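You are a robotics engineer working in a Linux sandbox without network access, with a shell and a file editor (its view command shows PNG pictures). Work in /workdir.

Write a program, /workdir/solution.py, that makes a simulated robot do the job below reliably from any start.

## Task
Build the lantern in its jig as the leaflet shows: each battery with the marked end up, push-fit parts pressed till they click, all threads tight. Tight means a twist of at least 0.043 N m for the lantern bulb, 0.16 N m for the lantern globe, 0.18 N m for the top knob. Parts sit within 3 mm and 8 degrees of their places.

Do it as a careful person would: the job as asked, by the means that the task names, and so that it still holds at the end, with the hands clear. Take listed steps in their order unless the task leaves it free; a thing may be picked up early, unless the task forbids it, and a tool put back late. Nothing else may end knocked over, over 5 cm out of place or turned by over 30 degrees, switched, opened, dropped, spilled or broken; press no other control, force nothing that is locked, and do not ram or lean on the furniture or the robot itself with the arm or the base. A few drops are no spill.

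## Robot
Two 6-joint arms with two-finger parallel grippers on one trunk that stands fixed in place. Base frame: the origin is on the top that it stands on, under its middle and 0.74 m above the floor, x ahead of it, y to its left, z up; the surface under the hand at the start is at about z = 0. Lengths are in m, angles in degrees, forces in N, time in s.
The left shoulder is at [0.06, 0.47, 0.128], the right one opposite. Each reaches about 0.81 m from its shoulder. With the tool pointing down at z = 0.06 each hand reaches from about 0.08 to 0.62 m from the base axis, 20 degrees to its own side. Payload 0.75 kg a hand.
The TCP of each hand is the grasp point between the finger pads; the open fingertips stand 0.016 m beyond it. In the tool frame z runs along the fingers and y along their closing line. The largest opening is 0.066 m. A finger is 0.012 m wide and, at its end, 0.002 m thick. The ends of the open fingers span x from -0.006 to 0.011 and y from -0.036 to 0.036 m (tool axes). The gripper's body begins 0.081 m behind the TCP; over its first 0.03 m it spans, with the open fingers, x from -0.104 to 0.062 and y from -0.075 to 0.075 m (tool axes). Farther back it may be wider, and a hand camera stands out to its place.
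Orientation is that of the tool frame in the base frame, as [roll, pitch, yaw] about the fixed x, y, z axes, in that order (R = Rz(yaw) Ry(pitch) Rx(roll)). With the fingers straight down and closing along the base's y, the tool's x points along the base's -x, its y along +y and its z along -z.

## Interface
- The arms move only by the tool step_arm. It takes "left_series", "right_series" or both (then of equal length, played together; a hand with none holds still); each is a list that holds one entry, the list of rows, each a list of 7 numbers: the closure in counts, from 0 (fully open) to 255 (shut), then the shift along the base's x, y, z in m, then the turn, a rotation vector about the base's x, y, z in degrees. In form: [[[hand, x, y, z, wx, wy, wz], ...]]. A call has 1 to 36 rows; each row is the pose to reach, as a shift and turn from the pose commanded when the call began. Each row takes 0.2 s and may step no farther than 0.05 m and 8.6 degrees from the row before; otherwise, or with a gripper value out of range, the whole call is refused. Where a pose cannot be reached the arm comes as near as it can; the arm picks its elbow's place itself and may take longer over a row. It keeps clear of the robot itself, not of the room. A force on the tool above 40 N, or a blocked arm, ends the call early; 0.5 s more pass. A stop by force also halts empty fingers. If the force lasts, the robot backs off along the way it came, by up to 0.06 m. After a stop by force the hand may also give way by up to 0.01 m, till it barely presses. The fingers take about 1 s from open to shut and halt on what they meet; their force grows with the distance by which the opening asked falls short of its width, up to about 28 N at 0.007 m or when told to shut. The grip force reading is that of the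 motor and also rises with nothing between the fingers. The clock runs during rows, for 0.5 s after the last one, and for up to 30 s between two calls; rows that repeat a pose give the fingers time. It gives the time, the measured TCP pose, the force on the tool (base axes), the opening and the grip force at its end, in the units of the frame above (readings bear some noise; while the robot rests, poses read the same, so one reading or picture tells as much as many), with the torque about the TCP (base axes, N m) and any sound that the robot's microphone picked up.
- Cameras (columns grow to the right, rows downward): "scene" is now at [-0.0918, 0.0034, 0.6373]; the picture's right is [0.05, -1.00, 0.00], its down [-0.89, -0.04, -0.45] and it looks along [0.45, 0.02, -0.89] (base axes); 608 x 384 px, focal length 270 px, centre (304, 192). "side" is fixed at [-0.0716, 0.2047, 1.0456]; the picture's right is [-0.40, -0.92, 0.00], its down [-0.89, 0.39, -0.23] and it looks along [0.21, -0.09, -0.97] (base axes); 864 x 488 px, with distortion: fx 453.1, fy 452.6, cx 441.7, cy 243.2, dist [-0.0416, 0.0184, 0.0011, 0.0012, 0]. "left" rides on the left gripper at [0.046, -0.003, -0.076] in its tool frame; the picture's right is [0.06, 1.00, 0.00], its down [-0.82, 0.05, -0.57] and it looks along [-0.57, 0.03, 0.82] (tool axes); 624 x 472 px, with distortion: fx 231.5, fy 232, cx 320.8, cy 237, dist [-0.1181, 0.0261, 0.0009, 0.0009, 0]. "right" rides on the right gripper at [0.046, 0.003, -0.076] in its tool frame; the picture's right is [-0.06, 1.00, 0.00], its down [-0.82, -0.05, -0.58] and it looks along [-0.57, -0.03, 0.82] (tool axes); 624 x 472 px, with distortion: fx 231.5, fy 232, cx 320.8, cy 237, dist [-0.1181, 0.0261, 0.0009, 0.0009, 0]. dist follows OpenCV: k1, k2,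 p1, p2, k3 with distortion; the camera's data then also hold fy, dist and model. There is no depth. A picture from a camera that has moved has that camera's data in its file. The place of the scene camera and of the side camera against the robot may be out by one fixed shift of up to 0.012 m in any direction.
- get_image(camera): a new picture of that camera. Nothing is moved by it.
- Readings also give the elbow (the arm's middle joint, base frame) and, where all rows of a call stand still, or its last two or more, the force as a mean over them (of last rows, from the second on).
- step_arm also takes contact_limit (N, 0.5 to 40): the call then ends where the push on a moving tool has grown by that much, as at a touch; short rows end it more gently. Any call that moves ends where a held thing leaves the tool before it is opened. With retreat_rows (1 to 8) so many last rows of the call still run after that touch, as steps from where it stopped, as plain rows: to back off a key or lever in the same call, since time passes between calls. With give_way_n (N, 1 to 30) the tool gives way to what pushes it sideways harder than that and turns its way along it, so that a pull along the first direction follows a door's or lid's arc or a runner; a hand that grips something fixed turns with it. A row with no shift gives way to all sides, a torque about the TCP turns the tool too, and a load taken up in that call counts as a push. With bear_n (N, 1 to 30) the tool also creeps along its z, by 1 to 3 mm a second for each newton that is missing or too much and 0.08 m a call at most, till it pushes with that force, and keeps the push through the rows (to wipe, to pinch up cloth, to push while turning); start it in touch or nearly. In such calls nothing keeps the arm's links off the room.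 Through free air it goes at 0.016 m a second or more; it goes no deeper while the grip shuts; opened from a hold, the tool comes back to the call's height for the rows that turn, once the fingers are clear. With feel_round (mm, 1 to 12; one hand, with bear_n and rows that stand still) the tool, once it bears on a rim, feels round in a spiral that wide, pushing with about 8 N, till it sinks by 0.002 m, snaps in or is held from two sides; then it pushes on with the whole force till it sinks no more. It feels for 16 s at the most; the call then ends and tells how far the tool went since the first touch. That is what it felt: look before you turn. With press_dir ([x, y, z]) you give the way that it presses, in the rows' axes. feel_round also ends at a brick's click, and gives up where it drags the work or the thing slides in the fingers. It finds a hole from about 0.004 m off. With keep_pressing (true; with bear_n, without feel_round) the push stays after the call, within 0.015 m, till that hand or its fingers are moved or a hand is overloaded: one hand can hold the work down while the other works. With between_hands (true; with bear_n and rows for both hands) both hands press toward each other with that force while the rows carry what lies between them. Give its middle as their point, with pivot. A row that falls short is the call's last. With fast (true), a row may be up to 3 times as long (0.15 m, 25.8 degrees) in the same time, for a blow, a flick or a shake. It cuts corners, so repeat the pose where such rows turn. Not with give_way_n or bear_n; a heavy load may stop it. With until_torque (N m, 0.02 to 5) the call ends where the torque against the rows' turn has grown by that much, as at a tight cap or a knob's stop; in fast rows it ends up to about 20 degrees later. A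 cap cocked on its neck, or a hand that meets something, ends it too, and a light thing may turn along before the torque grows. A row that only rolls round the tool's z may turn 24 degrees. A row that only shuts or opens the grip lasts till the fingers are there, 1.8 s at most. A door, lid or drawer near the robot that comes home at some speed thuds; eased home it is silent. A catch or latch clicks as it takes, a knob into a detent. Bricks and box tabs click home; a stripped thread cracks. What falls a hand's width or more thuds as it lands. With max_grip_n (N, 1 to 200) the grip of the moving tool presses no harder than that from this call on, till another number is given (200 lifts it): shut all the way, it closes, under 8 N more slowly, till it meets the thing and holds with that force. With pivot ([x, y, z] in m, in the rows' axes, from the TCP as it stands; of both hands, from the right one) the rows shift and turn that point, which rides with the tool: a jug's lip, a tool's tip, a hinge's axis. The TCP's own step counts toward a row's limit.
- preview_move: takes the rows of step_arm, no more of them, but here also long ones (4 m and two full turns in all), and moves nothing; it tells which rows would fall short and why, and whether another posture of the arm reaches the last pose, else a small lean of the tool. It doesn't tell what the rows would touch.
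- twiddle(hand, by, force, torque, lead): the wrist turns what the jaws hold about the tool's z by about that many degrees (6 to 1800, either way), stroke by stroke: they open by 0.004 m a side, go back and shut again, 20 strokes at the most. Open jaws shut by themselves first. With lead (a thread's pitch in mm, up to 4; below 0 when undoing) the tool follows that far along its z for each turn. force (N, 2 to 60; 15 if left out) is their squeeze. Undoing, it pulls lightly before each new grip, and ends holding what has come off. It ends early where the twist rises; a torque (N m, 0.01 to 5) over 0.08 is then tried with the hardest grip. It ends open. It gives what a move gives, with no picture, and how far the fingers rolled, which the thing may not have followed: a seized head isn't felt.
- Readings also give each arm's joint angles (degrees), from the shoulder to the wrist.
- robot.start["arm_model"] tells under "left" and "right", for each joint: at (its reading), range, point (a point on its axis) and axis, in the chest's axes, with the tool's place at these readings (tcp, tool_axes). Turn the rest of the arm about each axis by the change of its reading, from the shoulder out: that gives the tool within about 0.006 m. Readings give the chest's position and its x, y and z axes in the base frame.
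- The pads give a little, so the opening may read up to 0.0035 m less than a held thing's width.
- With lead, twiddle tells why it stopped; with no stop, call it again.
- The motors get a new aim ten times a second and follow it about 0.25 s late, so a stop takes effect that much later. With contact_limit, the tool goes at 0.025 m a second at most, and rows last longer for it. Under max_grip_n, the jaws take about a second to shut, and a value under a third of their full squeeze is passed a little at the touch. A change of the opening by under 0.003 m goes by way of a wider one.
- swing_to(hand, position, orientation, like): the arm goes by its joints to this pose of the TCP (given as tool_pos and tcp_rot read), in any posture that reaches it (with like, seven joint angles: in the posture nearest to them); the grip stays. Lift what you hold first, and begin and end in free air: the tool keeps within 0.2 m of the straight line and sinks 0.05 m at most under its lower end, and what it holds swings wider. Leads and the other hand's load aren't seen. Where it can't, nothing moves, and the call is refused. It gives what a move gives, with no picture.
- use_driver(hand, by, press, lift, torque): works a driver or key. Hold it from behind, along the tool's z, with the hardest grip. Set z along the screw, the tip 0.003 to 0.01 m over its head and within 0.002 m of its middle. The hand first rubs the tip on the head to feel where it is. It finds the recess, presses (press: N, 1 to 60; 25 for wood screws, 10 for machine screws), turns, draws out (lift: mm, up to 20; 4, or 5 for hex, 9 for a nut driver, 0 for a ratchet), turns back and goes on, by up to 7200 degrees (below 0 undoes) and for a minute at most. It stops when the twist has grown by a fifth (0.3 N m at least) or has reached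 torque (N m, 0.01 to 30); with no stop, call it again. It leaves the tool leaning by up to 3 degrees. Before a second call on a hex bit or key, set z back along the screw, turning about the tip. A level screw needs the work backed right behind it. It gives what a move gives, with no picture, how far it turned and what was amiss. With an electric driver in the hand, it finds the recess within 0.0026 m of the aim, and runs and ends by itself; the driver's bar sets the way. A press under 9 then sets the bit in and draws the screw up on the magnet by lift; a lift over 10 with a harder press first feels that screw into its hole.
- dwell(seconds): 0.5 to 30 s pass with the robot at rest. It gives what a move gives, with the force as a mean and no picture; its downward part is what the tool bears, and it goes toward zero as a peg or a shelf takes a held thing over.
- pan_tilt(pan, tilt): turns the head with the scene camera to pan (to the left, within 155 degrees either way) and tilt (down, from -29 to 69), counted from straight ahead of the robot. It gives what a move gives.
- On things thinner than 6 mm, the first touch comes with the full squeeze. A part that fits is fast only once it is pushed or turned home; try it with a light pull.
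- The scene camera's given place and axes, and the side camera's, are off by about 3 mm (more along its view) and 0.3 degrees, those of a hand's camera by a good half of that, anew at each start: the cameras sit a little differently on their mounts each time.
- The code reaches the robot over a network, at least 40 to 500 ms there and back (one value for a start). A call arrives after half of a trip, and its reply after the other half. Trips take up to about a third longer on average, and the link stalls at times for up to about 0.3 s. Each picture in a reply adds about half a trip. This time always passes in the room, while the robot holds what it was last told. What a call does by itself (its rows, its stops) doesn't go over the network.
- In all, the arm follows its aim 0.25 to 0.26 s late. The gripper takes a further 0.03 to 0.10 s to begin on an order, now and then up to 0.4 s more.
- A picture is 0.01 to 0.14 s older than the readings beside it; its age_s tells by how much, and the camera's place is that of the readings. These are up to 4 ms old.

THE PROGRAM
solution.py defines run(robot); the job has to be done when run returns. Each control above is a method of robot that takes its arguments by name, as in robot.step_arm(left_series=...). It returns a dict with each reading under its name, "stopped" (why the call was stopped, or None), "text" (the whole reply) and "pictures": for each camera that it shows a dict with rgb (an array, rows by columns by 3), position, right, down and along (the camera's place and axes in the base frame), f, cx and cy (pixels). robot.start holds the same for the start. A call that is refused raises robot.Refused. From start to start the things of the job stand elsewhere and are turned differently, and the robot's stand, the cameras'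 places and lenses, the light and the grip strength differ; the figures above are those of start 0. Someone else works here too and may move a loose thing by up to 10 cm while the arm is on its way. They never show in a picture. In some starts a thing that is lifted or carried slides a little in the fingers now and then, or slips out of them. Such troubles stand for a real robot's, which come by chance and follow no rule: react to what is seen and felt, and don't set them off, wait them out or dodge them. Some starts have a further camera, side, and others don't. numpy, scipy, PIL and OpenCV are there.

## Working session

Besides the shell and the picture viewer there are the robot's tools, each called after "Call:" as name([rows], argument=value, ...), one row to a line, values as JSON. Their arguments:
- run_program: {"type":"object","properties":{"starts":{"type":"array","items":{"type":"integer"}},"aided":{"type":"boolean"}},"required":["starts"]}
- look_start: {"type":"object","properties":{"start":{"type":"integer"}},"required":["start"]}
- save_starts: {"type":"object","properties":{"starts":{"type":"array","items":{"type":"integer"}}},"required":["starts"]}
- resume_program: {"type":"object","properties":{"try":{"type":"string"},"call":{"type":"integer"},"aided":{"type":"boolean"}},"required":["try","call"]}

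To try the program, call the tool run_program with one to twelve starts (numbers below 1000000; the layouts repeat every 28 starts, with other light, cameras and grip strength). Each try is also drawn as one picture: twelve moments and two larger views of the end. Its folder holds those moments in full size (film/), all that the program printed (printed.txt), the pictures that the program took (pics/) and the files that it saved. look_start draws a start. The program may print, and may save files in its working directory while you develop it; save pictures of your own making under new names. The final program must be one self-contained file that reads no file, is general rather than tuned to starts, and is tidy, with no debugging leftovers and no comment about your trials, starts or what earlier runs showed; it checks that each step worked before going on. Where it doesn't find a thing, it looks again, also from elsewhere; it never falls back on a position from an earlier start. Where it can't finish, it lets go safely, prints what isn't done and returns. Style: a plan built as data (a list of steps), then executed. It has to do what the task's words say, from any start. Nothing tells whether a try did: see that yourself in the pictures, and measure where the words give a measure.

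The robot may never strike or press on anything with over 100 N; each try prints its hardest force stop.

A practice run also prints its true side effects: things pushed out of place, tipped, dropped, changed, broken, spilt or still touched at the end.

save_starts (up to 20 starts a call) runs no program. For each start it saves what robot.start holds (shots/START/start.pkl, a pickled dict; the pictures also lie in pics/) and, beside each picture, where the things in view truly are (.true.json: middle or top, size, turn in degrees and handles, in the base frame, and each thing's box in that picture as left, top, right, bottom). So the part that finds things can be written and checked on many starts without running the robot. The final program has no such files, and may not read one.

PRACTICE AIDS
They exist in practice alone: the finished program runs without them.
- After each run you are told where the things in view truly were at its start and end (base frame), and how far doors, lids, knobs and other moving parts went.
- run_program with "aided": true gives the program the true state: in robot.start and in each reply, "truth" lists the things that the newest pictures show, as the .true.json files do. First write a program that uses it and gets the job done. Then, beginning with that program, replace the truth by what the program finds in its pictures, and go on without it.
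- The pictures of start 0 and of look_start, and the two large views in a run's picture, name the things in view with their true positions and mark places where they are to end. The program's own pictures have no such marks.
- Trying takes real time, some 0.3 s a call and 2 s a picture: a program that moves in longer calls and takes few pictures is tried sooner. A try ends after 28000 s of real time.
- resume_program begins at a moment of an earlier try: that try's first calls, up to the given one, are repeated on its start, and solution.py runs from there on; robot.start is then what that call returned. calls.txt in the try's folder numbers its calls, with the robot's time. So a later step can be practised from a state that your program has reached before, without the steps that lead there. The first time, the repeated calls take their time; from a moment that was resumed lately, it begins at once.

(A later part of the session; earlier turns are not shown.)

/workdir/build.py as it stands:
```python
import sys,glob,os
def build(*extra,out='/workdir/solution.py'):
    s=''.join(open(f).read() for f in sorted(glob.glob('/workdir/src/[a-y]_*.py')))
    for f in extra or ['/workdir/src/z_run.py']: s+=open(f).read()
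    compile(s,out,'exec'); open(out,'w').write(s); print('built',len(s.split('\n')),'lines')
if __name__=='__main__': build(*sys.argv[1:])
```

```bash
cd /workdir; grep -h errors runs/040_start17/log.txt | cut -c1-200; awk '/STEP 12/{f=1} f' runs/040_start16/log.txt | grep -v -E "lantern \[|look_at|>> heard: snap" | sed 's/\. / /g; s/\.\]/]/g; s/  */ /g' | awk '/STEP 15/{g=1} g || /LEG/' | cut -c1-150 | head -50
```

```text
  35 errors (array([ 0.7,  0.2,  0.1, -1.9,  0.3, -0.8, -0. ]), array([ 0.7, -0.7,  1.5])) (array([-1.6, -0.1, -0.1,  3.7,  2.5, -0.5,  0.1]), array([-0.6, -0.1,  0.2])) [342. 116.  -0.] t0 y-0
 696 LEG bar left hold 2 lean 30 cost 1.5 [400 -63 7] t0 y-59 -> SEAT cpu 2
 719 LEG bar left hold 3 lean 45 cost 1.8 [ 401 -106 7] t0 y-59 -> SEAT cpu 1
 746 LEG bar left hold 3 lean 45 cost 1.9 [ 402 -151 7] t0 y-59 -> SEAT cpu 1
 767 == STEP 15 bar clock 1138 real 1751 cpu 169
 767 LEG bar right hold 0 lean 0 cost 2.5 [ 403 -196 7] t0 y31 -> [400 -61 7] t0 y46 cpu 4
 770 sighted rack True [ 1.9 -2.3 -0.2][ 0.1 0.1 -0.2] a0.78/122
 770 sighted bar True [ 2.1 0.5 -0 ][ 0.4 -1.3 -0 ] a0.81/49
 777 hold [-0.1 -1.2 -0.2] [-0.3 0.9 -0.1] a0.73/43 a0.56/37 a0.59/44 a0.62/45 w 10.8
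 780 hold [-0.5 -1.3 0.6] [-0.4 0.9 -0.1] a0.84/43 a0.71/37 a0.61/36 a0.64/36 w 10.8
 781 aligned [-0.4 0.4 15.9] F [8.5 9.8 1.8]
 784 lower False [ 1.1 1.6 12.7] lags 2.0:13N 4.4:16N 6.8:12N 
 784 PRINT bar: the bar meets something on its way down
 790 hold [-0.4 -1.2 -0.2] [-0.7 0.7 -0.1] a0.86/41 w 10.8
 794 aligned [ 0.2 -0.4 16.3] F [ 0.9 -0.1 -4.3]
 797 lower False [ 1.1 2.1 13.1] lags 2.0:12N 4.4:10N 6.8:16N 
 797 PRINT bar: the bar meets something on its way down
 805 hold [-0.6 -1.2 -0.3] [-0.8 2.4 -0.1] a0.85/42 w 10.8
 810 aligned [ 0 -0.7 15.9] F [ 3.4 1.9 -1.4]
 813 lower False [ 3.4 2.2 12.5] lags 1.7:11N 4.2:15N 6.6:16N 
 813 PRINT bar: the bar meets something on its way down
 820 hold [ 1.5 -0.9 0.8] [ 0.1 2.4 -0.1] a0.67/39 a0.66/38 a0.64/34 a0.70/35 w 10.8
 824 aligned [-0.7 -0.2 16.2] F [ 0 0 -3.2]
 827 lower False [4 2.3 6.4] lags 0.1:12N 5.7:17N 7.0:17N 
 830 sighted rack True [-0.1 -0 -0.4][ 0.2 -0.4 -0 ] a0.54/146
 830 sighted bar False [ 8.1 -0.6 -0 ][-0.1 -5.7 -0.1] a0.22/50
 830 LEG bar left hold 7 lean 60 cost 2.6 [ 403 -196 6] t0 y-44 -> SEAT cpu 4
 833 sighted rack False [-0.7 -0.5 -0 ][ 0.1 -0.1 -0.1] a0.21/52 [8 0 0][-0.1 -0 0.1] a0.20/62
 833 sighted bar False [-2.9 -1.6 -0.1][-0.5 -0.6 -0 ] a0.10/40 [-26.1 16.2 -0.2][-0.4 -0 1.2] a0.40/32
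 837 PRINT bar: the fingers closed to 0 mm on the bar
 839 FIND ['bar'] [ 405.3 -199.6 145.7]
 844 best bar None 0.00 cpu 2
 850 best bar None 0.00 cpu 7
 856 best bar [ 400 -203 6] t90 y1 0.58 cpu 7
 856 NO ROUTE ['[ 400 -203 6] t90 y1']
 856 FIND ['bar'] [ 451.8 -202.4 6.2]
 860 best bar [ 499 -202 6] t90 y176 0.88 cpu 4
 860 NO ROUTE ['[ 499 -202 6] t90 y176']
 860 FIND ['bar'] [ 447.4 -198.7 6.3]
 864 best bar [ 499 -202 6] t90 y176 0.76 cpu 3
 864 NO ROUTE ['[ 499 -202 6] t90 y176']
 864 FIND ['bar'] [ 447.5 -198.6 6.2]
 868 best bar [ 499 -202 6] t90 y177 0.77 cpu 3
 868 NO ROUTE ['[ 499 -202 6] t90 y177']
 868 PRINT Stopped: the bar could not be fitted
 869 PRINT steps done 15 clock 1321 real 2008 cpu 224
```

```bash
cd /workdir && wc -l src/*.py && cat mk.sh lg.sh ed.py
```

```text
    84 src/a_geom.py
   233 src/b_solid.py
   125 src/c_parts.py
   142 src/d_view.py
   101 src/e_fit.py
   217 src/f_arm.py
    76 src/g_room.py
   223 src/h_cell.py
   139 src/i_find.py
   293 src/i_scout.py
   157 src/j_route.py
   176 src/k_leg.py
    95 src/l_screw.py
   212 src/m_fitter.py
    38 src/z_run.py
  2311 total
#!/bin/bash
# mk.sh [UNTIL] [RUN SNAP]  -> dev build
cd /workdir; echo > /tmp/opt.py
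[ -n "$1" ] && echo "UNTIL = $1" >> /tmp/opt.py
[ -n "$2" ] && echo "RESUME = ('$2', '$3')" >> /tmp/opt.py
python3 build.py src/z_run.py /tmp/opt.py x/log.py
#!/bin/bash
# lg.sh RUN_start from to [width]
awk -v a=${2:-0} -v b=${3:-99999} '$1+0>=a && $1+0<=b' /workdir/runs/$1/log.txt | grep -v "^ *[0-9]* cal " | sed 's/  */ /g; s/\[ /[/g; s/ \]/]/g; s/\. / /g; s/\.\]/]/g; s/-0 /0 /g' | cut -c1-${4:-170}
import sys
def sub(path, old, new, count=1):
    p='/workdir/src/'+path if not path.startswith(('x/','/')) else ('/workdir/'+path if path.startswith('x/') else path)
    s=open(p).read()
    assert s.count(old)>=1, ('missing', path, old[:60])
    assert s.count(old)==count, ('count', s.count(old), path, old[:60])
    open(p,'w').write(s.replace(old,new))
def between(path, start, end, new):
    p='/workdir/src/'+path if not path.startswith('x/') else '/workdir/'+path
    s=open(p).read(); assert s.count(start)==1,(path,start,s.count(start))
    a=s.index(start); b=s.index(end,a) if end else len(s)
    open(p,'w').write(s[:a]+new+s[b:])
```

```bash
cd /workdir && cat src/f_arm.py src/l_screw.py
```

```text
# ---------------------------------------------------------------- the arms

UPPER, FORE, HAND, BEND = 0.30585, 0.3, 0.1998, 0.1959
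JOINT_LOW = np.radians([-172, -100, 22, -170, 8, -171])
JOINT_HIGH = np.radians([172, 67, 172, 170, 118, 171])
FRICTION, FRICTION_PER_REACH = np.radians([0.13, 0.1, 0.46, 0.13, 0.19, 0.15]), np.radians([0, 2.25, 0, 0, 0, 0])
FULL_OPENING = 0.066
DOWN = np.diag([-1.0, 1.0, -1.0])


class Trouble(Exception):
    """Something did not work out."""


def tool_down(yaw=0.0, lean=0.0, roll=0.0):
    """Fingers down, the hand's camera looking toward yaw; lean swings the fingers that way too."""
    return about(Z, yaw) @ about(Y, -lean) @ about(X, roll) @ DOWN


def spin(axis, angles):
    out = np.zeros(np.shape(angles) + (3, 3))
    a, b = (axis + 1) % 3, (axis + 2) % 3
    out[..., axis, axis] = 1
    out[..., a, a] = out[..., b, b] = np.cos(angles)
    out[..., b, a], out[..., a, b] = np.sin(angles), -np.sin(angles)
    return out


class Linkage:
    """The geometry of one arm. Joint angles are in radians, without the dummy third joint."""

    def __init__(self, start, name):
        model = start['arm_model'][name]
        self.shoulder = np.round(start['chest position'], 3) + model['point'][1]
        self.sense = np.sign(model['axis'][0][2])

    def chain(self, q):
        """Elbow, wrist, tool pose and forearm rotation, for one posture or an array of them."""
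        waist = spin(2, self.sense * q[..., 0])
        elbow = self.shoulder + UPPER * (waist @ spin(1, q[..., 1] + BEND))[..., 2]
        fore = waist @ spin(1, q[..., 1] + q[..., 2]) @ spin(2, self.sense * q[..., 3])
        wrist = elbow + FORE * fore[..., 2]
        tool = np.zeros(q.shape[:-1] + (4, 4))
        tool[..., :3, :3] = fore @ spin(1, q[..., 4]) @ spin(2, self.sense * q[..., 5])
        tool[..., :3, 3], tool[..., 3, 3] = wrist + HAND * tool[..., :3, 2], 1
        return elbow, wrist, tool, fore

    def tool(self, q):
        return self.chain(q)[2]

    def joints(self, tool, near=None):
        """The posture for a tool pose, or None if it is too far away."""
        x, y, z = tool[:3, 3] - HAND * tool[:3, 2] - self.shoulder
        reach = np.linalg.norm([x, y, z])
        if not 0.1 < reach < UPPER + FORE - 1e-4:
            return None
        fold = np.arccos((reach ** 2 - UPPER ** 2 - FORE ** 2) / (2 * UPPER * FORE))
        lift = np.arctan2(np.hypot(x, y), z) - np.arctan2(FORE * np.sin(fold), UPPER + FORE * np.cos(fold))
        waist = np.arctan2(y, x)
        rot = (spin(2, waist) @ spin(1, lift + fold)).T @ tool[:3, :3]
        q = np.array([waist, lift - BEND, fold + BEND, np.arctan2(rot[1, 2], rot[0, 2]),
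                      np.arccos(np.clip(rot[2, 2], -1, 1)), np.arctan2(rot[2, 1], -rot[2, 0])])
        q[[0, 3, 5]] *= self.sense
        if near is not None:
            q[5] = near[5] + wrap(q[5] - near[5], 2 * np.pi)
        return q


class Arm:
    """One arm: its calibration, what it reads, and moves that make up for the joints' friction.

    error holds the six joint offsets, the wrist's sag and the step from the camera's given mount to its real one.
    """

    def __init__(self, robot, name):
        self.robot, self.name = robot, name
        self.link = Linkage(robot.start, name)
        self.error = np.r_[np.zeros(6), np.radians(0.3), np.zeros(6)]
        self.held, self.in_hand, self.closure, self.heard = None, None, 0, set()
        self.read(robot.start)
        self.mount = inverse(self.link.tool(self.q)) @ View(robot.start['pictures'][name]).where
        self.command, self.trust = self.q.copy(), 0.0
        self.foot, self.wariness = Body([rod(94, 0, 73, 'black')], upright(*self.link.shoulder[:2])), 0.0

    def read(self, reply):
        rot = Rotation.from_euler('xyz', reply[self.name + '_tcp_rot'], degrees=True).as_matrix()
        angles = np.radians(np.delete(reply[self.name + '_joint angles'], 2))
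        exact = self.link.joints(pose(reply[self.name + '_tool_pos'], rot), angles)
        self.q = angles if exact is None or np.abs(exact - angles).max() > 0.05 else exact
        self.width = reply[self.name + '_grip_width']
        self.force = np.array(reply.get(self.name + '_mean force', reply[self.name + '_ft_force']))
        self.twist = reply[self.name + '_moment'][2]
        self.heard |= {sound for sound in ('snap', 'pop') if re.search('heard:.*' + sound, reply['text'])}
        self.reply = reply

    def offsets(self, q, error):
        _, _, tool, fore = self.link.chain(q)
        _, pitch, roll = np.array([-tool[1, 2], tool[0, 2], 0]) @ fore * error[6]
        return error[:6] + (0, 0, 0, self.link.sense * roll, pitch, 0)

    def tool_at(self, q, error=None):
        return self.link.tool(q + self.offsets(q, self.error if error is None else error))

    def camera_at(self, q, error=None):
        error = self.error if error is None else error
        return nudged(self.tool_at(q, error) @ self.mount, error[7:])

    @property
    def tool(self):
        return self.tool_at(self.q)

    def posture(self, tool, near=None, margin=0.0):
        """The joint readings at which the real tool has this pose, or None beyond the joints' range."""
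        real = self.link.joints(tool, near)
        if real is None:
            return None
        q = real - self.offsets(real, self.error)
        low, high = JOINT_LOW + margin, JOINT_HIGH - margin
        if near is not None:
            low, high = np.minimum(low, near - 0.02), np.maximum(high, near + 0.02)
        return q if np.all((q > low) & (q < high)) else None

    def rows(self, commands, closure):
        origin = self.link.tool(self.command)
        return [[closure, *(t[:3, 3] - origin[:3, 3]), *np.degrees(turn_of(t[:3, :3] @ origin[:3, :3].T))]
                for t in self.link.tool(np.array(commands))]

    def friction(self, q):
        """By how much each joint's command has to lead for the joint to move."""
        return FRICTION + FRICTION_PER_REACH * np.linalg.norm((self.link.chain(q)[1] - self.link.shoulder)[:2])

    def send(self, commands, **options):
        """Plays joint commands, one a row; a stop on the way is a trouble."""
        rows = [[float(v) for v in row] for row in self.rows(commands, self.closure)]
        try:
            self.read(self.robot.step_arm(**{self.name + '_series': [rows]}, **options))
        except self.robot.Refused as reason:
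            raise Trouble(f'the {self.name} arm refused a move: {reason}')
        self.command = np.array(commands[-1])
        if 'commanded pose is now' in self.reply['text'] or 'out of reach' in self.reply['text']:
            self.forget_command()
            self.wariness += 5 * MM * ("robot's body" in self.reply['text'])
            if 'bear_n' not in options or 'left the tool' in self.reply['text']:
                raise Trouble(f"the {self.name} arm was stopped: {self.reply['stopped'] or 'out of reach'}")

    def forget_command(self):
        self.command, self.trust = self.q.copy(), 0.0

    def follow(self, postures, pace=1.0, free=True):
        """Runs through postures on straight lines in joint space; in free air it learns from the miss."""
        def lead(before, goal, at):
            return np.sign(goal - before) * (np.abs(goal - before) > np.radians(0.05)) * self.friction(at)

        start, commands = self.q, [self.command]
        aims = [goal + lead(before, goal, goal) for before, goal in zip([start] + list(postures), postures)]
        if free and np.abs(postures[0] - start).max() > 0.01:
            aims.insert(0, start + lead(start, postures[0], start))
        for aim in aims:
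            tools = self.link.tool(np.linspace(commands[-1], aim, 11))
            steps = np.array([gap(a, b) for a, b in zip(tools, tools[1:])]) * 10
            size = max(np.linalg.norm(steps[:, :3], axis=1).max() / 0.046, np.linalg.norm(steps[:, 3:], axis=1).max() / 0.14)
            commands += list(np.linspace(commands[-1], aim, int(size / pace) + 2)[1:])
        commands += [aims[-1]] * int(np.abs(commands[-1] - commands[-2]).max() > 0.04)
        for i in range(1, len(commands), 30):
            self.send(commands[i:i + 30])
        if free:
            self.trust *= np.exp(-np.abs(self.q - start).max() / 0.5)
            moved = np.abs(postures[-1] - ([start] + list(postures))[-2]) > np.radians(0.05)
            self.command = self.command - moved * (postures[-1] - self.q) / (1.2 + self.trust)
            self.trust = min(self.trust + 1, 2.0)

    def straight(self, tool, pace=1.0, free=True):
        """Moves the tool on a straight line."""
        start = self.tool
        way = gap(start, tool)
        count = int(max(np.linalg.norm(way[:3]) / 0.04, np.linalg.norm(way[3:]) / 0.14)) + 1
        postures = [self.posture(nudged(start, way * (i + 1) / count), self.q) for i in range(count)]
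        if any(q is None for q in postures):
            raise Trouble(f'the {self.name} arm cannot reach there')
        self.follow(postures, pace, free)

    def miss(self, tool, tip=(0, 0, 0)):
        """How far a point that rides with the tool is from where it would be at that pose (base axes)."""
        return apply(tool, tip) - apply(self.tool, tip)

    def settle(self, tool, tip=(0, 0, 0), across=0.7 * MM, height=1.0 * MM, degrees=0.7, tries=6):
        """Nudges the joints till the tip is at its place; tells whether it got there."""
        for attempt in range(tries + 1):
            miss = self.miss(tool, tip)
            lean = np.degrees(np.linalg.norm(gap(self.tool, tool)[3:]))
            if np.linalg.norm(miss[:2]) < across and abs(miss[2]) < height and lean < degrees:
                return True
            if np.linalg.norm(self.force) > 26:
                self.forget_command()
                self.straight(shifted(self.tool, Z * 10 * MM))
                raise Trouble(f'the {self.name} hand meets something')
            if attempt < tries:
                self.straight(tool)
        return False

    def aim_fingers(self, width):
        """Sets the opening that the next move asks for; a width of 0 squeezes."""
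        self.closure = float(np.clip(255 * (1 - width / FULL_OPENING), 0, 255))

    def grip(self, width, **options):
        """Lets the joints rest and opens or shuts the fingers."""
        self.aim_fingers(width)
        self.send([self.q], **options)

    def holds(self, kind):
        return abs(self.width / MM + 1 - PARTS[kind].width) < 3.5

    def bear(self, newtons, **options):
        """Lets the robot's own control push straight down."""
        self.send([self.command] * 6, bear_n=newtons, press_dir=[0, 0, -1], **options)
        self.forget_command()


# ---------------------------------------------------------------- threads

class Screwing:
    """Turns a part down its thread by strokes of the wrist, till the twist shows that it is tight."""

    def __init__(self, cell, arm, thing, seat):
        self.cell, self.arm, self.thing, self.seat = cell, arm, thing, seat
        self.part, self.thread = PARTS[thing.kind], THREADS[thing.kind]
        self.turned, self.idle, self.rises, self.tight = 0.0, [0.045], 0, False

    def stroke_left(self):
        return 166 - self.arm.link.sense * np.degrees(self.arm.command[5])

    def roll(self, degrees):
        """Turns the wrist alone; returns the twist beyond that of running free."""
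        arm, count = self.arm, int(abs(degrees) / 20) + 1
        step = np.eye(6)[5] * arm.link.sense * np.radians(degrees) / count
        arm.send([arm.command + step * (i + 1) for i in range(count)])
        return arm.twist - min(np.median(self.idle), 0.07)

    def height(self, further=0.0):
        """How far above its seat the part is, or will be after some more degrees."""
        return self.thread.mouth * max(1 - (self.turned + further) / self.thread.degrees, 0) * MM

    def tool(self, height):
        rot = self.arm.tool[:3, :3]
        return pose(self.seat[:3, 3] + Z * (height + (self.part.tips + 16) * MM), swing(rot[:, 2], -Z) @ rot)

    def begin(self):
        """The first stroke, with the hold that brought the part, if that is true to the axis."""
        arm, degrees = self.arm, min(self.stroke_left(), 270)
        if np.linalg.norm(arm.in_hand[:2, 3]) < 3 * MM and angle_between(arm.in_hand[:3, 2], -Z) < 4:
            arm.straight(shifted(arm.tool, Z * (self.height(degrees) - self.height() - 2.5 * MM)), free=False)
            self.roll(degrees)
            self.turned += degrees

    def regrip(self):
        """Lets go, turns the wrist back, and takes hold on the thread's axis."""
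        arm, thing = self.arm, self.thing
        thing.where = shifted(self.seat, Z * self.height())
        arm.grip(opening_for(thing.kind, 5), max_grip_n=200)
        if np.linalg.norm(arm.miss(self.tool(self.height()))) > 0.01:
            rise = (self.part.top - self.part.tips + 12) * MM
            place = self.tool(self.height() + rise)[:3, 3]
            self.cell.travel(arm, arm.posture(pose(place, tool_down(heading(place - arm.link.shoulder)))))
            arm.settle(self.tool(self.height() + rise - 8 * MM))
            arm.straight(self.tool(self.height() + 3 * MM))
        self.roll(self.stroke_left() - 330)
        arm.settle(self.tool(self.height() + 0.5 * MM), across=0.6 * MM)

    def squeeze(self, newtons, degrees):
        """Shuts the fingers and bears on the part for a turn by so many degrees."""
        arm = self.arm
        arm.grip(0, max_grip_n=newtons)
        if not arm.holds(self.thing.kind):
            raise Trouble(f'the fingers closed to {arm.width / MM:.0f} mm on the {self.thing.kind}')
        if degrees:
            arm.straight(shifted(arm.tool, Z * (self.height(degrees) - self.height() - 0.5 * MM)), free=False)

    def run_down(self):
        """Turns the part with a light grip till the twist rises; tells whether it did."""
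        while self.turned < 1.5 * self.thread.degrees + 720:
            self.regrip()
            self.squeeze(self.thread.squeeze, 330)
            for _ in range(3):
                twist = self.roll(self.stroke_left() if self.stroke_left() < 115 else 110)
                self.turned += 110
                if twist > 0.05:
                    return True
                self.idle.append(self.arm.twist)
        return False

    def pull_tight(self):
        """Turns on in small steps with the hardest grip; tells whether the part got tight."""
        twists = []
        if self.stroke_left() < 90:
            self.regrip()
        self.squeeze(200, 0)
        while self.stroke_left() > 4 and (len(twists) < 8 or max(twists[-8:]) > 0.05):
            twists.append(self.roll(4))
            if twists[-1] > 1.25 * self.thread.torque + 0.04:
                return True
        return sum(twist > self.thread.torque + 0.02 for twist in twists) >= 3

    def finish(self):
        """Tells whether the part got tight; if not, its thread has not taken and it rests on the mouth."""
        while not self.tight and self.run_down():
            self.tight, self.rises = self.pull_tight(), self.rises + 1
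        self.arm.grip(opening_for(self.thing.kind, 5), max_grip_n=200)
        if self.rises > 3 and not self.tight:
            raise Trouble('it resists, but the fingers cannot pull it tight')
        self.thing.where = shifted(self.seat, Z * self.thread.mouth * MM * (not self.tight))
        return self.tight
```

```bash
cd /workdir && cat src/k_leg.py src/m_fitter.py
```

```text
# ---------------------------------------------------------------- carrying a part

# Where to try a seat, one after the other: along the fingers' closing line and across it (mm).
TRIES = (0, 0), (0, 0), (0, 1.5), (0, -1.5), (1.3, 0), (-1.3, 0), (0, 3), (0, -3)


class Leg:
    """One hand takes a thing from one place to the next. Heights are in mm above that place."""

    def __init__(self, scout, thing, grasp):
        self.scout, self.cell, self.thing, self.grasp = scout, scout.cell, thing, grasp
        self.arm, self.part = grasp.arm, PARTS[thing.kind]
        self.place, self.goal, self.anchor, self.arrived = grasp.target, grasp.target.where, None, False
        self.seat = inverse(self.cell.base.where) @ self.goal

    def above(self, tool, bodies):
        """By how much a tool pose has to be raised for the fingertips to pass over some bodies."""
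        return max(map(top_of, bodies)) - apply(tool, TIP_CORNERS * (1, FULL_OPENING / MM / 2, 1))[:, 2].min()

    def hover(self):
        """Brings the open hand over the thing and measures its place; tells whether it is still where it was."""
        arm, thing = self.arm, self.thing
        thing.where = expected = self.grasp.source.where
        tool = expected @ inverse(self.grasp.hold.in_hand)
        arm.aim_fingers(opening_for(thing.kind, 6))
        self.cell.travel(arm, arm.posture(shifted(tool, Z * (self.above(tool, [thing]) + 22 * MM))))
        return self.scout.check(thing, self.cell.look(arm)) and np.linalg.norm((thing.where - expected)[:3, 3]) < 6 * MM

    def pick(self):
        arm, thing, hold = self.arm, self.thing, self.grasp.hold.in_hand
        tool = thing.where @ inverse(hold)
        rise = self.above(tool, [thing])
        arm.settle(shifted(tool, Z * (rise + 5 * MM)), across=1 * MM, height=3 * MM)
        if rise > 18 * MM:
            arm.straight(shifted(tool, Z * 4 * MM))
        arm.settle(tool, across=1 * MM, height=0.8 * MM)
        arm.grip(0, max_grip_n=200)
        if not arm.holds(thing.kind):
            thing.misses += 1 + thing.elusive
            raise Trouble(f'the fingers closed to {arm.width / MM:.0f} mm on the {thing.kind}')
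        thing.misses, thing.elusive = 0, False
        self.anchor = inverse(arm.tool) @ thing.where
        self.anchor[1, 3] -= apply(self.anchor, Z * apply(inverse(hold), PAD)[2])[1]
        arm.held, arm.in_hand = thing, self.anchor
        arm.straight(shifted(arm.tool, Z * max(35, self.grasp.source.clear + 12) * MM))
        self.measure_hold()

    def fetch(self):
        """Picks the thing up, unless it has moved; tells whether it did."""
        self.cell.park(self.cell.other(self.arm))
        if self.hover():
            self.pick()
        return bool(self.arm.held)

    def check_grip(self):
        if not self.arm.holds(self.thing.kind):
            raise Trouble(f'the {self.thing.kind} is no longer between the fingers')

    def measure_hold(self):
        """Finds how the thing lies in the hand, also if it has sunk or swung there; returns the view."""
        self.check_grip()
        arm, view = self.arm, self.cell.look(self.arm)
        solids, others, expected = self.thing.solids, self.cell.obstacles(), arm.tool @ self.anchor

        def fitted(where, cov, **options):
            prior = carried(cov, inverse(arm.tool @ pose(PAD)) @ where)
            return Fit(Body(solids, where), [view.exact()], prior, others, **options)

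        firm, loose = spread((1.5, 1, 1), 1.5), spread((6, 1, 6), (2, 10, 2))
        fit = unmoved = fitted(expected, firm)
        if fit.agreement < 0.85:
            sunk = [fitted(shifted(expected, -Z * depth * MM), firm) for depth in (4, 8, 12)]
            fit = best_fit([fit] + sunk)
        if fit.agreement < 0.5:
            starts = expected, swung_to_match(view, Body(solids, expected), 35, others)
            fit = best_fit([fit] + [fitted(expected, loose, start=start, reaches=(14, 9, 6, 4, 2.5, 2)) for start in starts])
        if fit.count > 15 and fit.agreement < 0.25:
            raise Trouble(f'the {self.thing.kind} does not lie in the hand as it should')
        arm.in_hand = inverse(arm.tool) @ fit.where
        if fit is not unmoved:
            self.anchor = arm.in_hand
        return view

    @property
    def foot(self):
        """The point of the part's axis that arrives first."""
        return Z * self.part.top * MM * (1 - np.round(self.goal[2, 2])) / 2

    def tool_for(self, height):
        now = self.arm.in_hand
        if self.part.period:
            return shifted(self.goal, Z * height * MM) @ inverse(now)
        rot = self.goal[:3, :3] @ self.grasp.hold.in_hand[:3, :3].T
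        rot = swing(rot @ now[:3, 2], self.goal[:3, 2]) @ rot
        return pose(self.goal[:3, 3] + Z * height * MM - rot @ now[:3, 3], rot)

    def height(self):
        return (apply(self.arm.tool @ self.arm.in_hand, self.foot) - apply(self.goal, self.foot))[2] / MM

    def settle(self, level, **tolerances):
        self.check_grip()
        return self.arm.settle(self.tool_for(level), apply(self.arm.in_hand, self.foot), **tolerances)

    def carry(self):
        """Brings the thing to just above where it begins to slide in."""
        place = self.place
        self.cell.travel(self.arm, self.arm.posture(self.tool_for(place.clear + 18)))
        if place.clear > place.entry + 15:
            self.measure_hold()
        if place.entry:
            self.settle(place.clear + 8, across=1.5 * MM, height=3 * MM)
        if place.clear > place.entry + 5:
            self.arm.straight(self.tool_for(place.entry + 8))

    def align(self, on_lantern, aside=(0, 0)):
        """Measures the thing against its place, in one picture, and sets it over it, or so many mm aside."""
        view = self.measure_hold()
        if on_lantern:
            view.hands.append(Body(self.thing.solids, self.arm.tool @ self.arm.in_hand))
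            self.goal = self.scout.track_lantern(view) @ self.seat
        self.goal = shifted(self.goal, about(Z, heading(self.arm.tool[:3, 1])) @ np.r_[aside, 0] * MM)
        lowest = self.arm.posture(self.tool_for(0), self.arm.q)
        if lowest is None or self.cell.room(self.arm, [lowest], spare=[self.thing], grasping=True)[0] < -2 * MM:
            raise Trouble(f'the {self.thing.kind} cannot be set down as it lies in the hand')
        self.settle(self.place.entry + 3, across=(0.8 if self.place.entry else 2) * MM, height=1.5 * MM)

    def lower(self, end=0.0, snaps=False):
        """Lowers the thing till it rests at that height or snaps in; tells whether it did."""
        arm = self.arm
        arm.heard.discard('snap')
        aim = height = self.height()
        while not ('snap' in arm.heard if snaps else height < end + 1.5 and aim < end - 1):
            lag = height - aim
            if lag > (7.5 if snaps else 6) or np.linalg.norm(arm.force) > 27 or height < end - (7 if snaps else 4):
                if snaps and -7 < height < self.place.entry - 3:
                    arm.bear(12)
                return 'snap' in arm.heard if snaps else height < end + 3.5
            stride = 15 if height < self.place.entry - 2 and lag < 2.5 else 5 if lag < 1.5 else 2.5
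            aim = max(aim - stride, min(aim - 2.5, end + 2))
            arm.straight(self.tool_for(aim), free=False)
            height = self.height()
        return True

    def release(self, bodies):
        """Opens the fingers and lifts them clear of the thing and of these bodies."""
        arm, thing = self.arm, self.thing
        arm.held = None
        arm.grip(opening_for(thing.kind, 2.5 if self.place.entry else 5))
        arm.straight(shifted(arm.tool, Z * max(self.above(arm.tool, [thing] + bodies) + 15 * MM, 0)), free=False)

    def set_down(self):
        """Leaves the thing at a place on the table or in a holder."""
        self.carry()
        self.align(on_lantern=False)
        if not self.lower() and self.height() > max(self.place.entry - 4, 8):
            raise Trouble(f'the {self.thing.kind} meets something on its way down')
        self.thing.where = self.goal
        self.release([])
        self.scout.check(self.thing, self.cell.look(self.arm))

    def insert(self, end, snaps):
        """Takes the thing into its seat; where it sticks, it is lifted, measured anew and tried a little aside."""
        self.carry()
        for aside in TRIES:
            self.align(on_lantern=True, aside=aside)
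            if self.lower(end, snaps):
                return
            self.arm.straight(self.tool_for(self.place.entry + 8))
        raise Trouble(f'the {self.thing.kind} does not go in')

    def put_back(self):
        self.arm.straight(shifted(self.arm.tool, Z * np.clip(self.place.clear + 12 - self.height(), 5, 100) * MM))
        self.place, self.goal = self.grasp.source, self.grasp.source.where
        self.set_down()


# ---------------------------------------------------------------- carrying out the steps

# seat: the part's place from the base's foot (mm); over: whether it goes in upside down;
# entry, clear: see Place; drop: how far it falls in by itself; snaps: whether it clicks home;
# bulky: whether the lantern grows so much by it that parts behind it have to be moved out first.
Step = namedtuple('Step', 'kind seat entry clear over drop snaps bulky', defaults=(0, False, 0, False, False))
PRESS_POINTS = {'cover': (43, 0, 54.4), 'bar': (0, 0, 103.5), 'handle': (0, 0, 75.5)}


class Fitter:
    """Fits one part after the other, and puts right what goes wrong on the way."""

    def __init__(self, scout):
        self.scout, self.cell, self.leg, self.screwing = scout, scout.cell, None, None

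    def seat(self, step, raised=0.0):
        return self.cell.base.where @ pose((np.array(step.seat) + Z * raised) * MM, OVER if step.over else None)

    def way_out(self, steps):
        """A leg that moves out a part which the lantern would hem in by the time its step is due, or None."""
        future = copy(self.cell)
        future.things = list(self.cell.things)
        for step in steps:
            routers = [Router(future, thing) for thing in self.loose(step) if thing in future.things]
            if routers:
                later = min(routers, key=Router.effort)
                now = Router(self.cell, later.thing)
                if later.effort() > 2 and later.effort() > now.effort() + 1:
                    for stop in sorted(now.stops(), key=lambda stop: stop.cost):
                        grasp = later.effort(stop) < 1.5 and now.first_grasp(stop)
                        if grasp:
                            return Leg(self.scout, later.thing, grasp)
                future.things.remove(later.thing)
            future.things.append(Thing(step.kind, self.seat(step)))
        return None

    def make_room(self, steps):
        """Moves out the parts that would be hard to reach behind the lantern as it grows in these steps."""
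        for _ in range(8):
            try:
                self.leg = self.way_out(steps)
                if not self.leg:
                    return
                if self.leg.fetch():
                    self.leg.set_down()
            except Trouble as trouble:
                print(f'making room: {trouble}')
                self.recover()

    def carry_out(self, step):
        self.leg, searches = None, 0
        for arm in self.cell.arms:
            arm.wariness = 0.0
        for _ in range(18):
            try:
                if self.leg and self.leg.arrived:
                    if self.finish(step):
                        return self.mend_snaps()
                elif (searches or not self.leg or self.leg.thing not in self.scout.missing) and self.choose(step):
                    self.bring(step)
                elif searches < 3:
                    searches += 1
                    self.seek(step, rounds=4 * searches)
                else:
                    break
            except Trouble as trouble:
                print(f'{step.kind}: {trouble}')
                self.recover()
        raise Trouble(f"the {step.kind} {'could not be fitted' if self.loose(step) else 'is nowhere to be seen'}")

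    def loose(self, step):
        return [thing for thing in self.cell.all(step.kind) if not thing.fitted]

    def choose(self, step):
        """Plans the next leg, for the part that is best taken; tells whether there is one."""
        upright_hold = step.kind in THREADS or step.drop
        goal = Place(self.seat(step, step.drop), step.entry, step.clear, [0] if upright_hold else LEANS)
        last, legs = self.leg and self.leg.thing, []
        for thing in sorted(self.loose(step), key=lambda thing: thing is not last):
            grasp = Router(self.cell, thing).first_grasp(goal)
            if grasp:
                legs.append(Leg(self.scout, thing, grasp))
                if thing is last:
                    break
        self.leg = min(legs, key=lambda leg: leg.grasp.cost, default=self.leg)
        return bool(legs)

    def bring(self, step):
        """Takes the part one leg further: to a stop on its way, or into its seat."""
        leg, thread = self.leg, THREADS.get(step.kind)
        if not leg.fetch():
            return
        if not leg.grasp.last:
            return leg.set_down()
        leg.insert(thread.mouth if thread else 0, step.snaps)
        leg.thing.where = self.cell.base.where @ shifted(leg.seat, -Z * step.drop * MM)
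        leg.arm.held, leg.arrived = None, True
        if thread:
            self.screwing = Screwing(self.cell, leg.arm, leg.thing, leg.goal)
            self.screwing.begin()

    def finish(self, step):
        """Tightens a part that has arrived, and lets go; tells whether its twist, its click or a look shows it fitted."""
        leg = self.leg
        tight = step.kind in THREADS and self.screwing.finish()
        leg.release(self.cell.lantern())
        leg.thing.fitted = leg.arrived = tight if step.kind in THREADS else step.snaps or self.confirm()
        return leg.thing.fitted

    def confirm(self):
        """Looks whether the part sits in its seat, and else whether it is somewhere on the table."""
        cell, thing = self.cell, self.leg.thing
        seat, views = inverse(cell.base.where) @ thing.where, [cell.look(self.leg.arm)]
        for attempt in range(3):
            if attempt:
                self.scout.looks += 1
                views += filter(None, [self.scout.look_at(thing.ball[0])])
            seen = Body(thing.solids, self.scout.track_lantern(views[-1]) @ seat)
            thing.where, prior = cell.base.where @ seat, level_spread(seen.where, (1.5, 1.5, 4), 3)
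            fit = Fit(seen, [views[-1].exact()], prior, cell.obstacles(thing), reaches=(9, 6, 4, 2.5, 2))
            if fit.count >= 12 and fit.agreement > 0.45 and np.linalg.norm(fit.step[:3] / MM / (3.5, 3.5, 5)) < 1:
                return True
        self.scout.find_again([thing], thing.ball[0], views, rounds=3)
        if thing not in self.scout.missing:
            return False
        print(f'{thing.kind}: let go in its seat and not seen anywhere else')
        self.scout.restore(thing)
        return True

    def seek(self, step, rounds):
        """Looks for the step's part all over the table, and for one that was lost on its way also in its seat."""
        scout, leg = self.scout, self.leg
        lost = [thing for thing in scout.missing if step.kind in [t.kind for t in with_contents(thing)]]
        wanted = lost or self.loose(step)
        if leg and leg.thing in lost and leg.grasp.last:
            raised = THREADS[step.kind].mouth if step.kind in THREADS else 2 * step.snaps
            lost_at, leg.thing.where = leg.thing.where, self.seat(step, raised)
            view = scout.look_at(leg.thing.where[:3, 3])
            if view and scout.sighted([leg.thing], view, reaches=[0]):
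                leg.thing.where, leg.arrived = self.seat(step, raised), not raised
                return scout.restore(leg.thing)
            leg.thing.where = lost_at
        if rounds > 4:
            scout.mistakes.clear()
        if wanted:
            scout.find_again(wanted, wanted[0].ball[0], rounds=rounds)

    def recover(self):
        """After a trouble: a part still in the hand is put back, one that has left it is sought."""
        leg = self.leg
        if not leg:
            return
        arm, thing, carried_off = leg.arm, leg.thing, bool(leg.arm.held)
        for _ in range(3):
            try:
                arm.forget_command()
                if arm.held:
                    arm.grip(0)
                if arm.held and arm.holds(thing.kind):
                    thing.failures[arm, leg.grasp.number] += 1
                    return leg.put_back()
                arm.held = None
                arm.grip(max(arm.width, opening_for(thing.kind, 3) * (arm.width > 5 * MM)), max_grip_n=200)
                self.cell.rise(arm, ANY_PART)
                if thing.misses > 1:
                    self.scout.mistakes.append((thing.kind, thing.ball[0]))
                elif not carried_off:
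                    thing.failures[arm, leg.grasp.number] += 0.5
                    return
                thing.where, thing.elusive, thing.misses = arm.tool @ leg.grasp.hold.in_hand, False, 0
                lost = [other for other in self.scout.missing if other.kind in PARTS and other is not thing]
                return self.scout.find_again([thing] + lost, thing.ball[0], rounds=4)
            except Trouble as trouble:
                print(f'{thing.kind}: {trouble}')

    def mend_snaps(self):
        """If something was heard to pop out, the push-fit parts are pressed home again."""
        if any('pop' in arm.heard for arm in self.cell.arms):
            for thing in reversed(self.cell.lantern()):
                if thing.kind in PRESS_POINTS:
                    self.press(apply(thing.where, np.array(PRESS_POINTS[thing.kind]) * MM))
            for arm in self.cell.arms:
                arm.heard.clear()

    def press(self, point):
        """Presses on a point with the shut fingertips, if a hand gets there."""
        cell = self.cell
        for arm, yaw in product(cell.arms, (0, 45, -45, 90, -90)):
            rot = tool_down(heading(point - arm.link.shoulder) + yaw)
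            tool = pose(point - rot @ np.array([3, 0, 16.3]) * MM, rot)
            low, high = (arm.posture(shifted(tool, Z * up), margin=0.05) for up in (0.004, 0.035))
            if low is not None and high is not None and cell.room(arm, [low], 0.002, grasping=True)[0] > 1 * MM:
                cell.park(cell.other(arm))
                arm.grip(0.002)
                cell.travel(arm, high)
                arm.settle(shifted(tool, Z * 4 * MM), across=1 * MM)
                arm.straight(shifted(tool, -Z * 1 * MM), free=False)
                arm.bear(14)
                arm.straight(shifted(tool, Z * 0.035), free=False)
                return

    def stand_clear(self):
        """Takes both hands away from the work, empty."""
        for arm in self.cell.arms:
            try:
                if arm.held:
                    self.recover()
                self.cell.park(arm)
            except Trouble as trouble:
                print(trouble)
```

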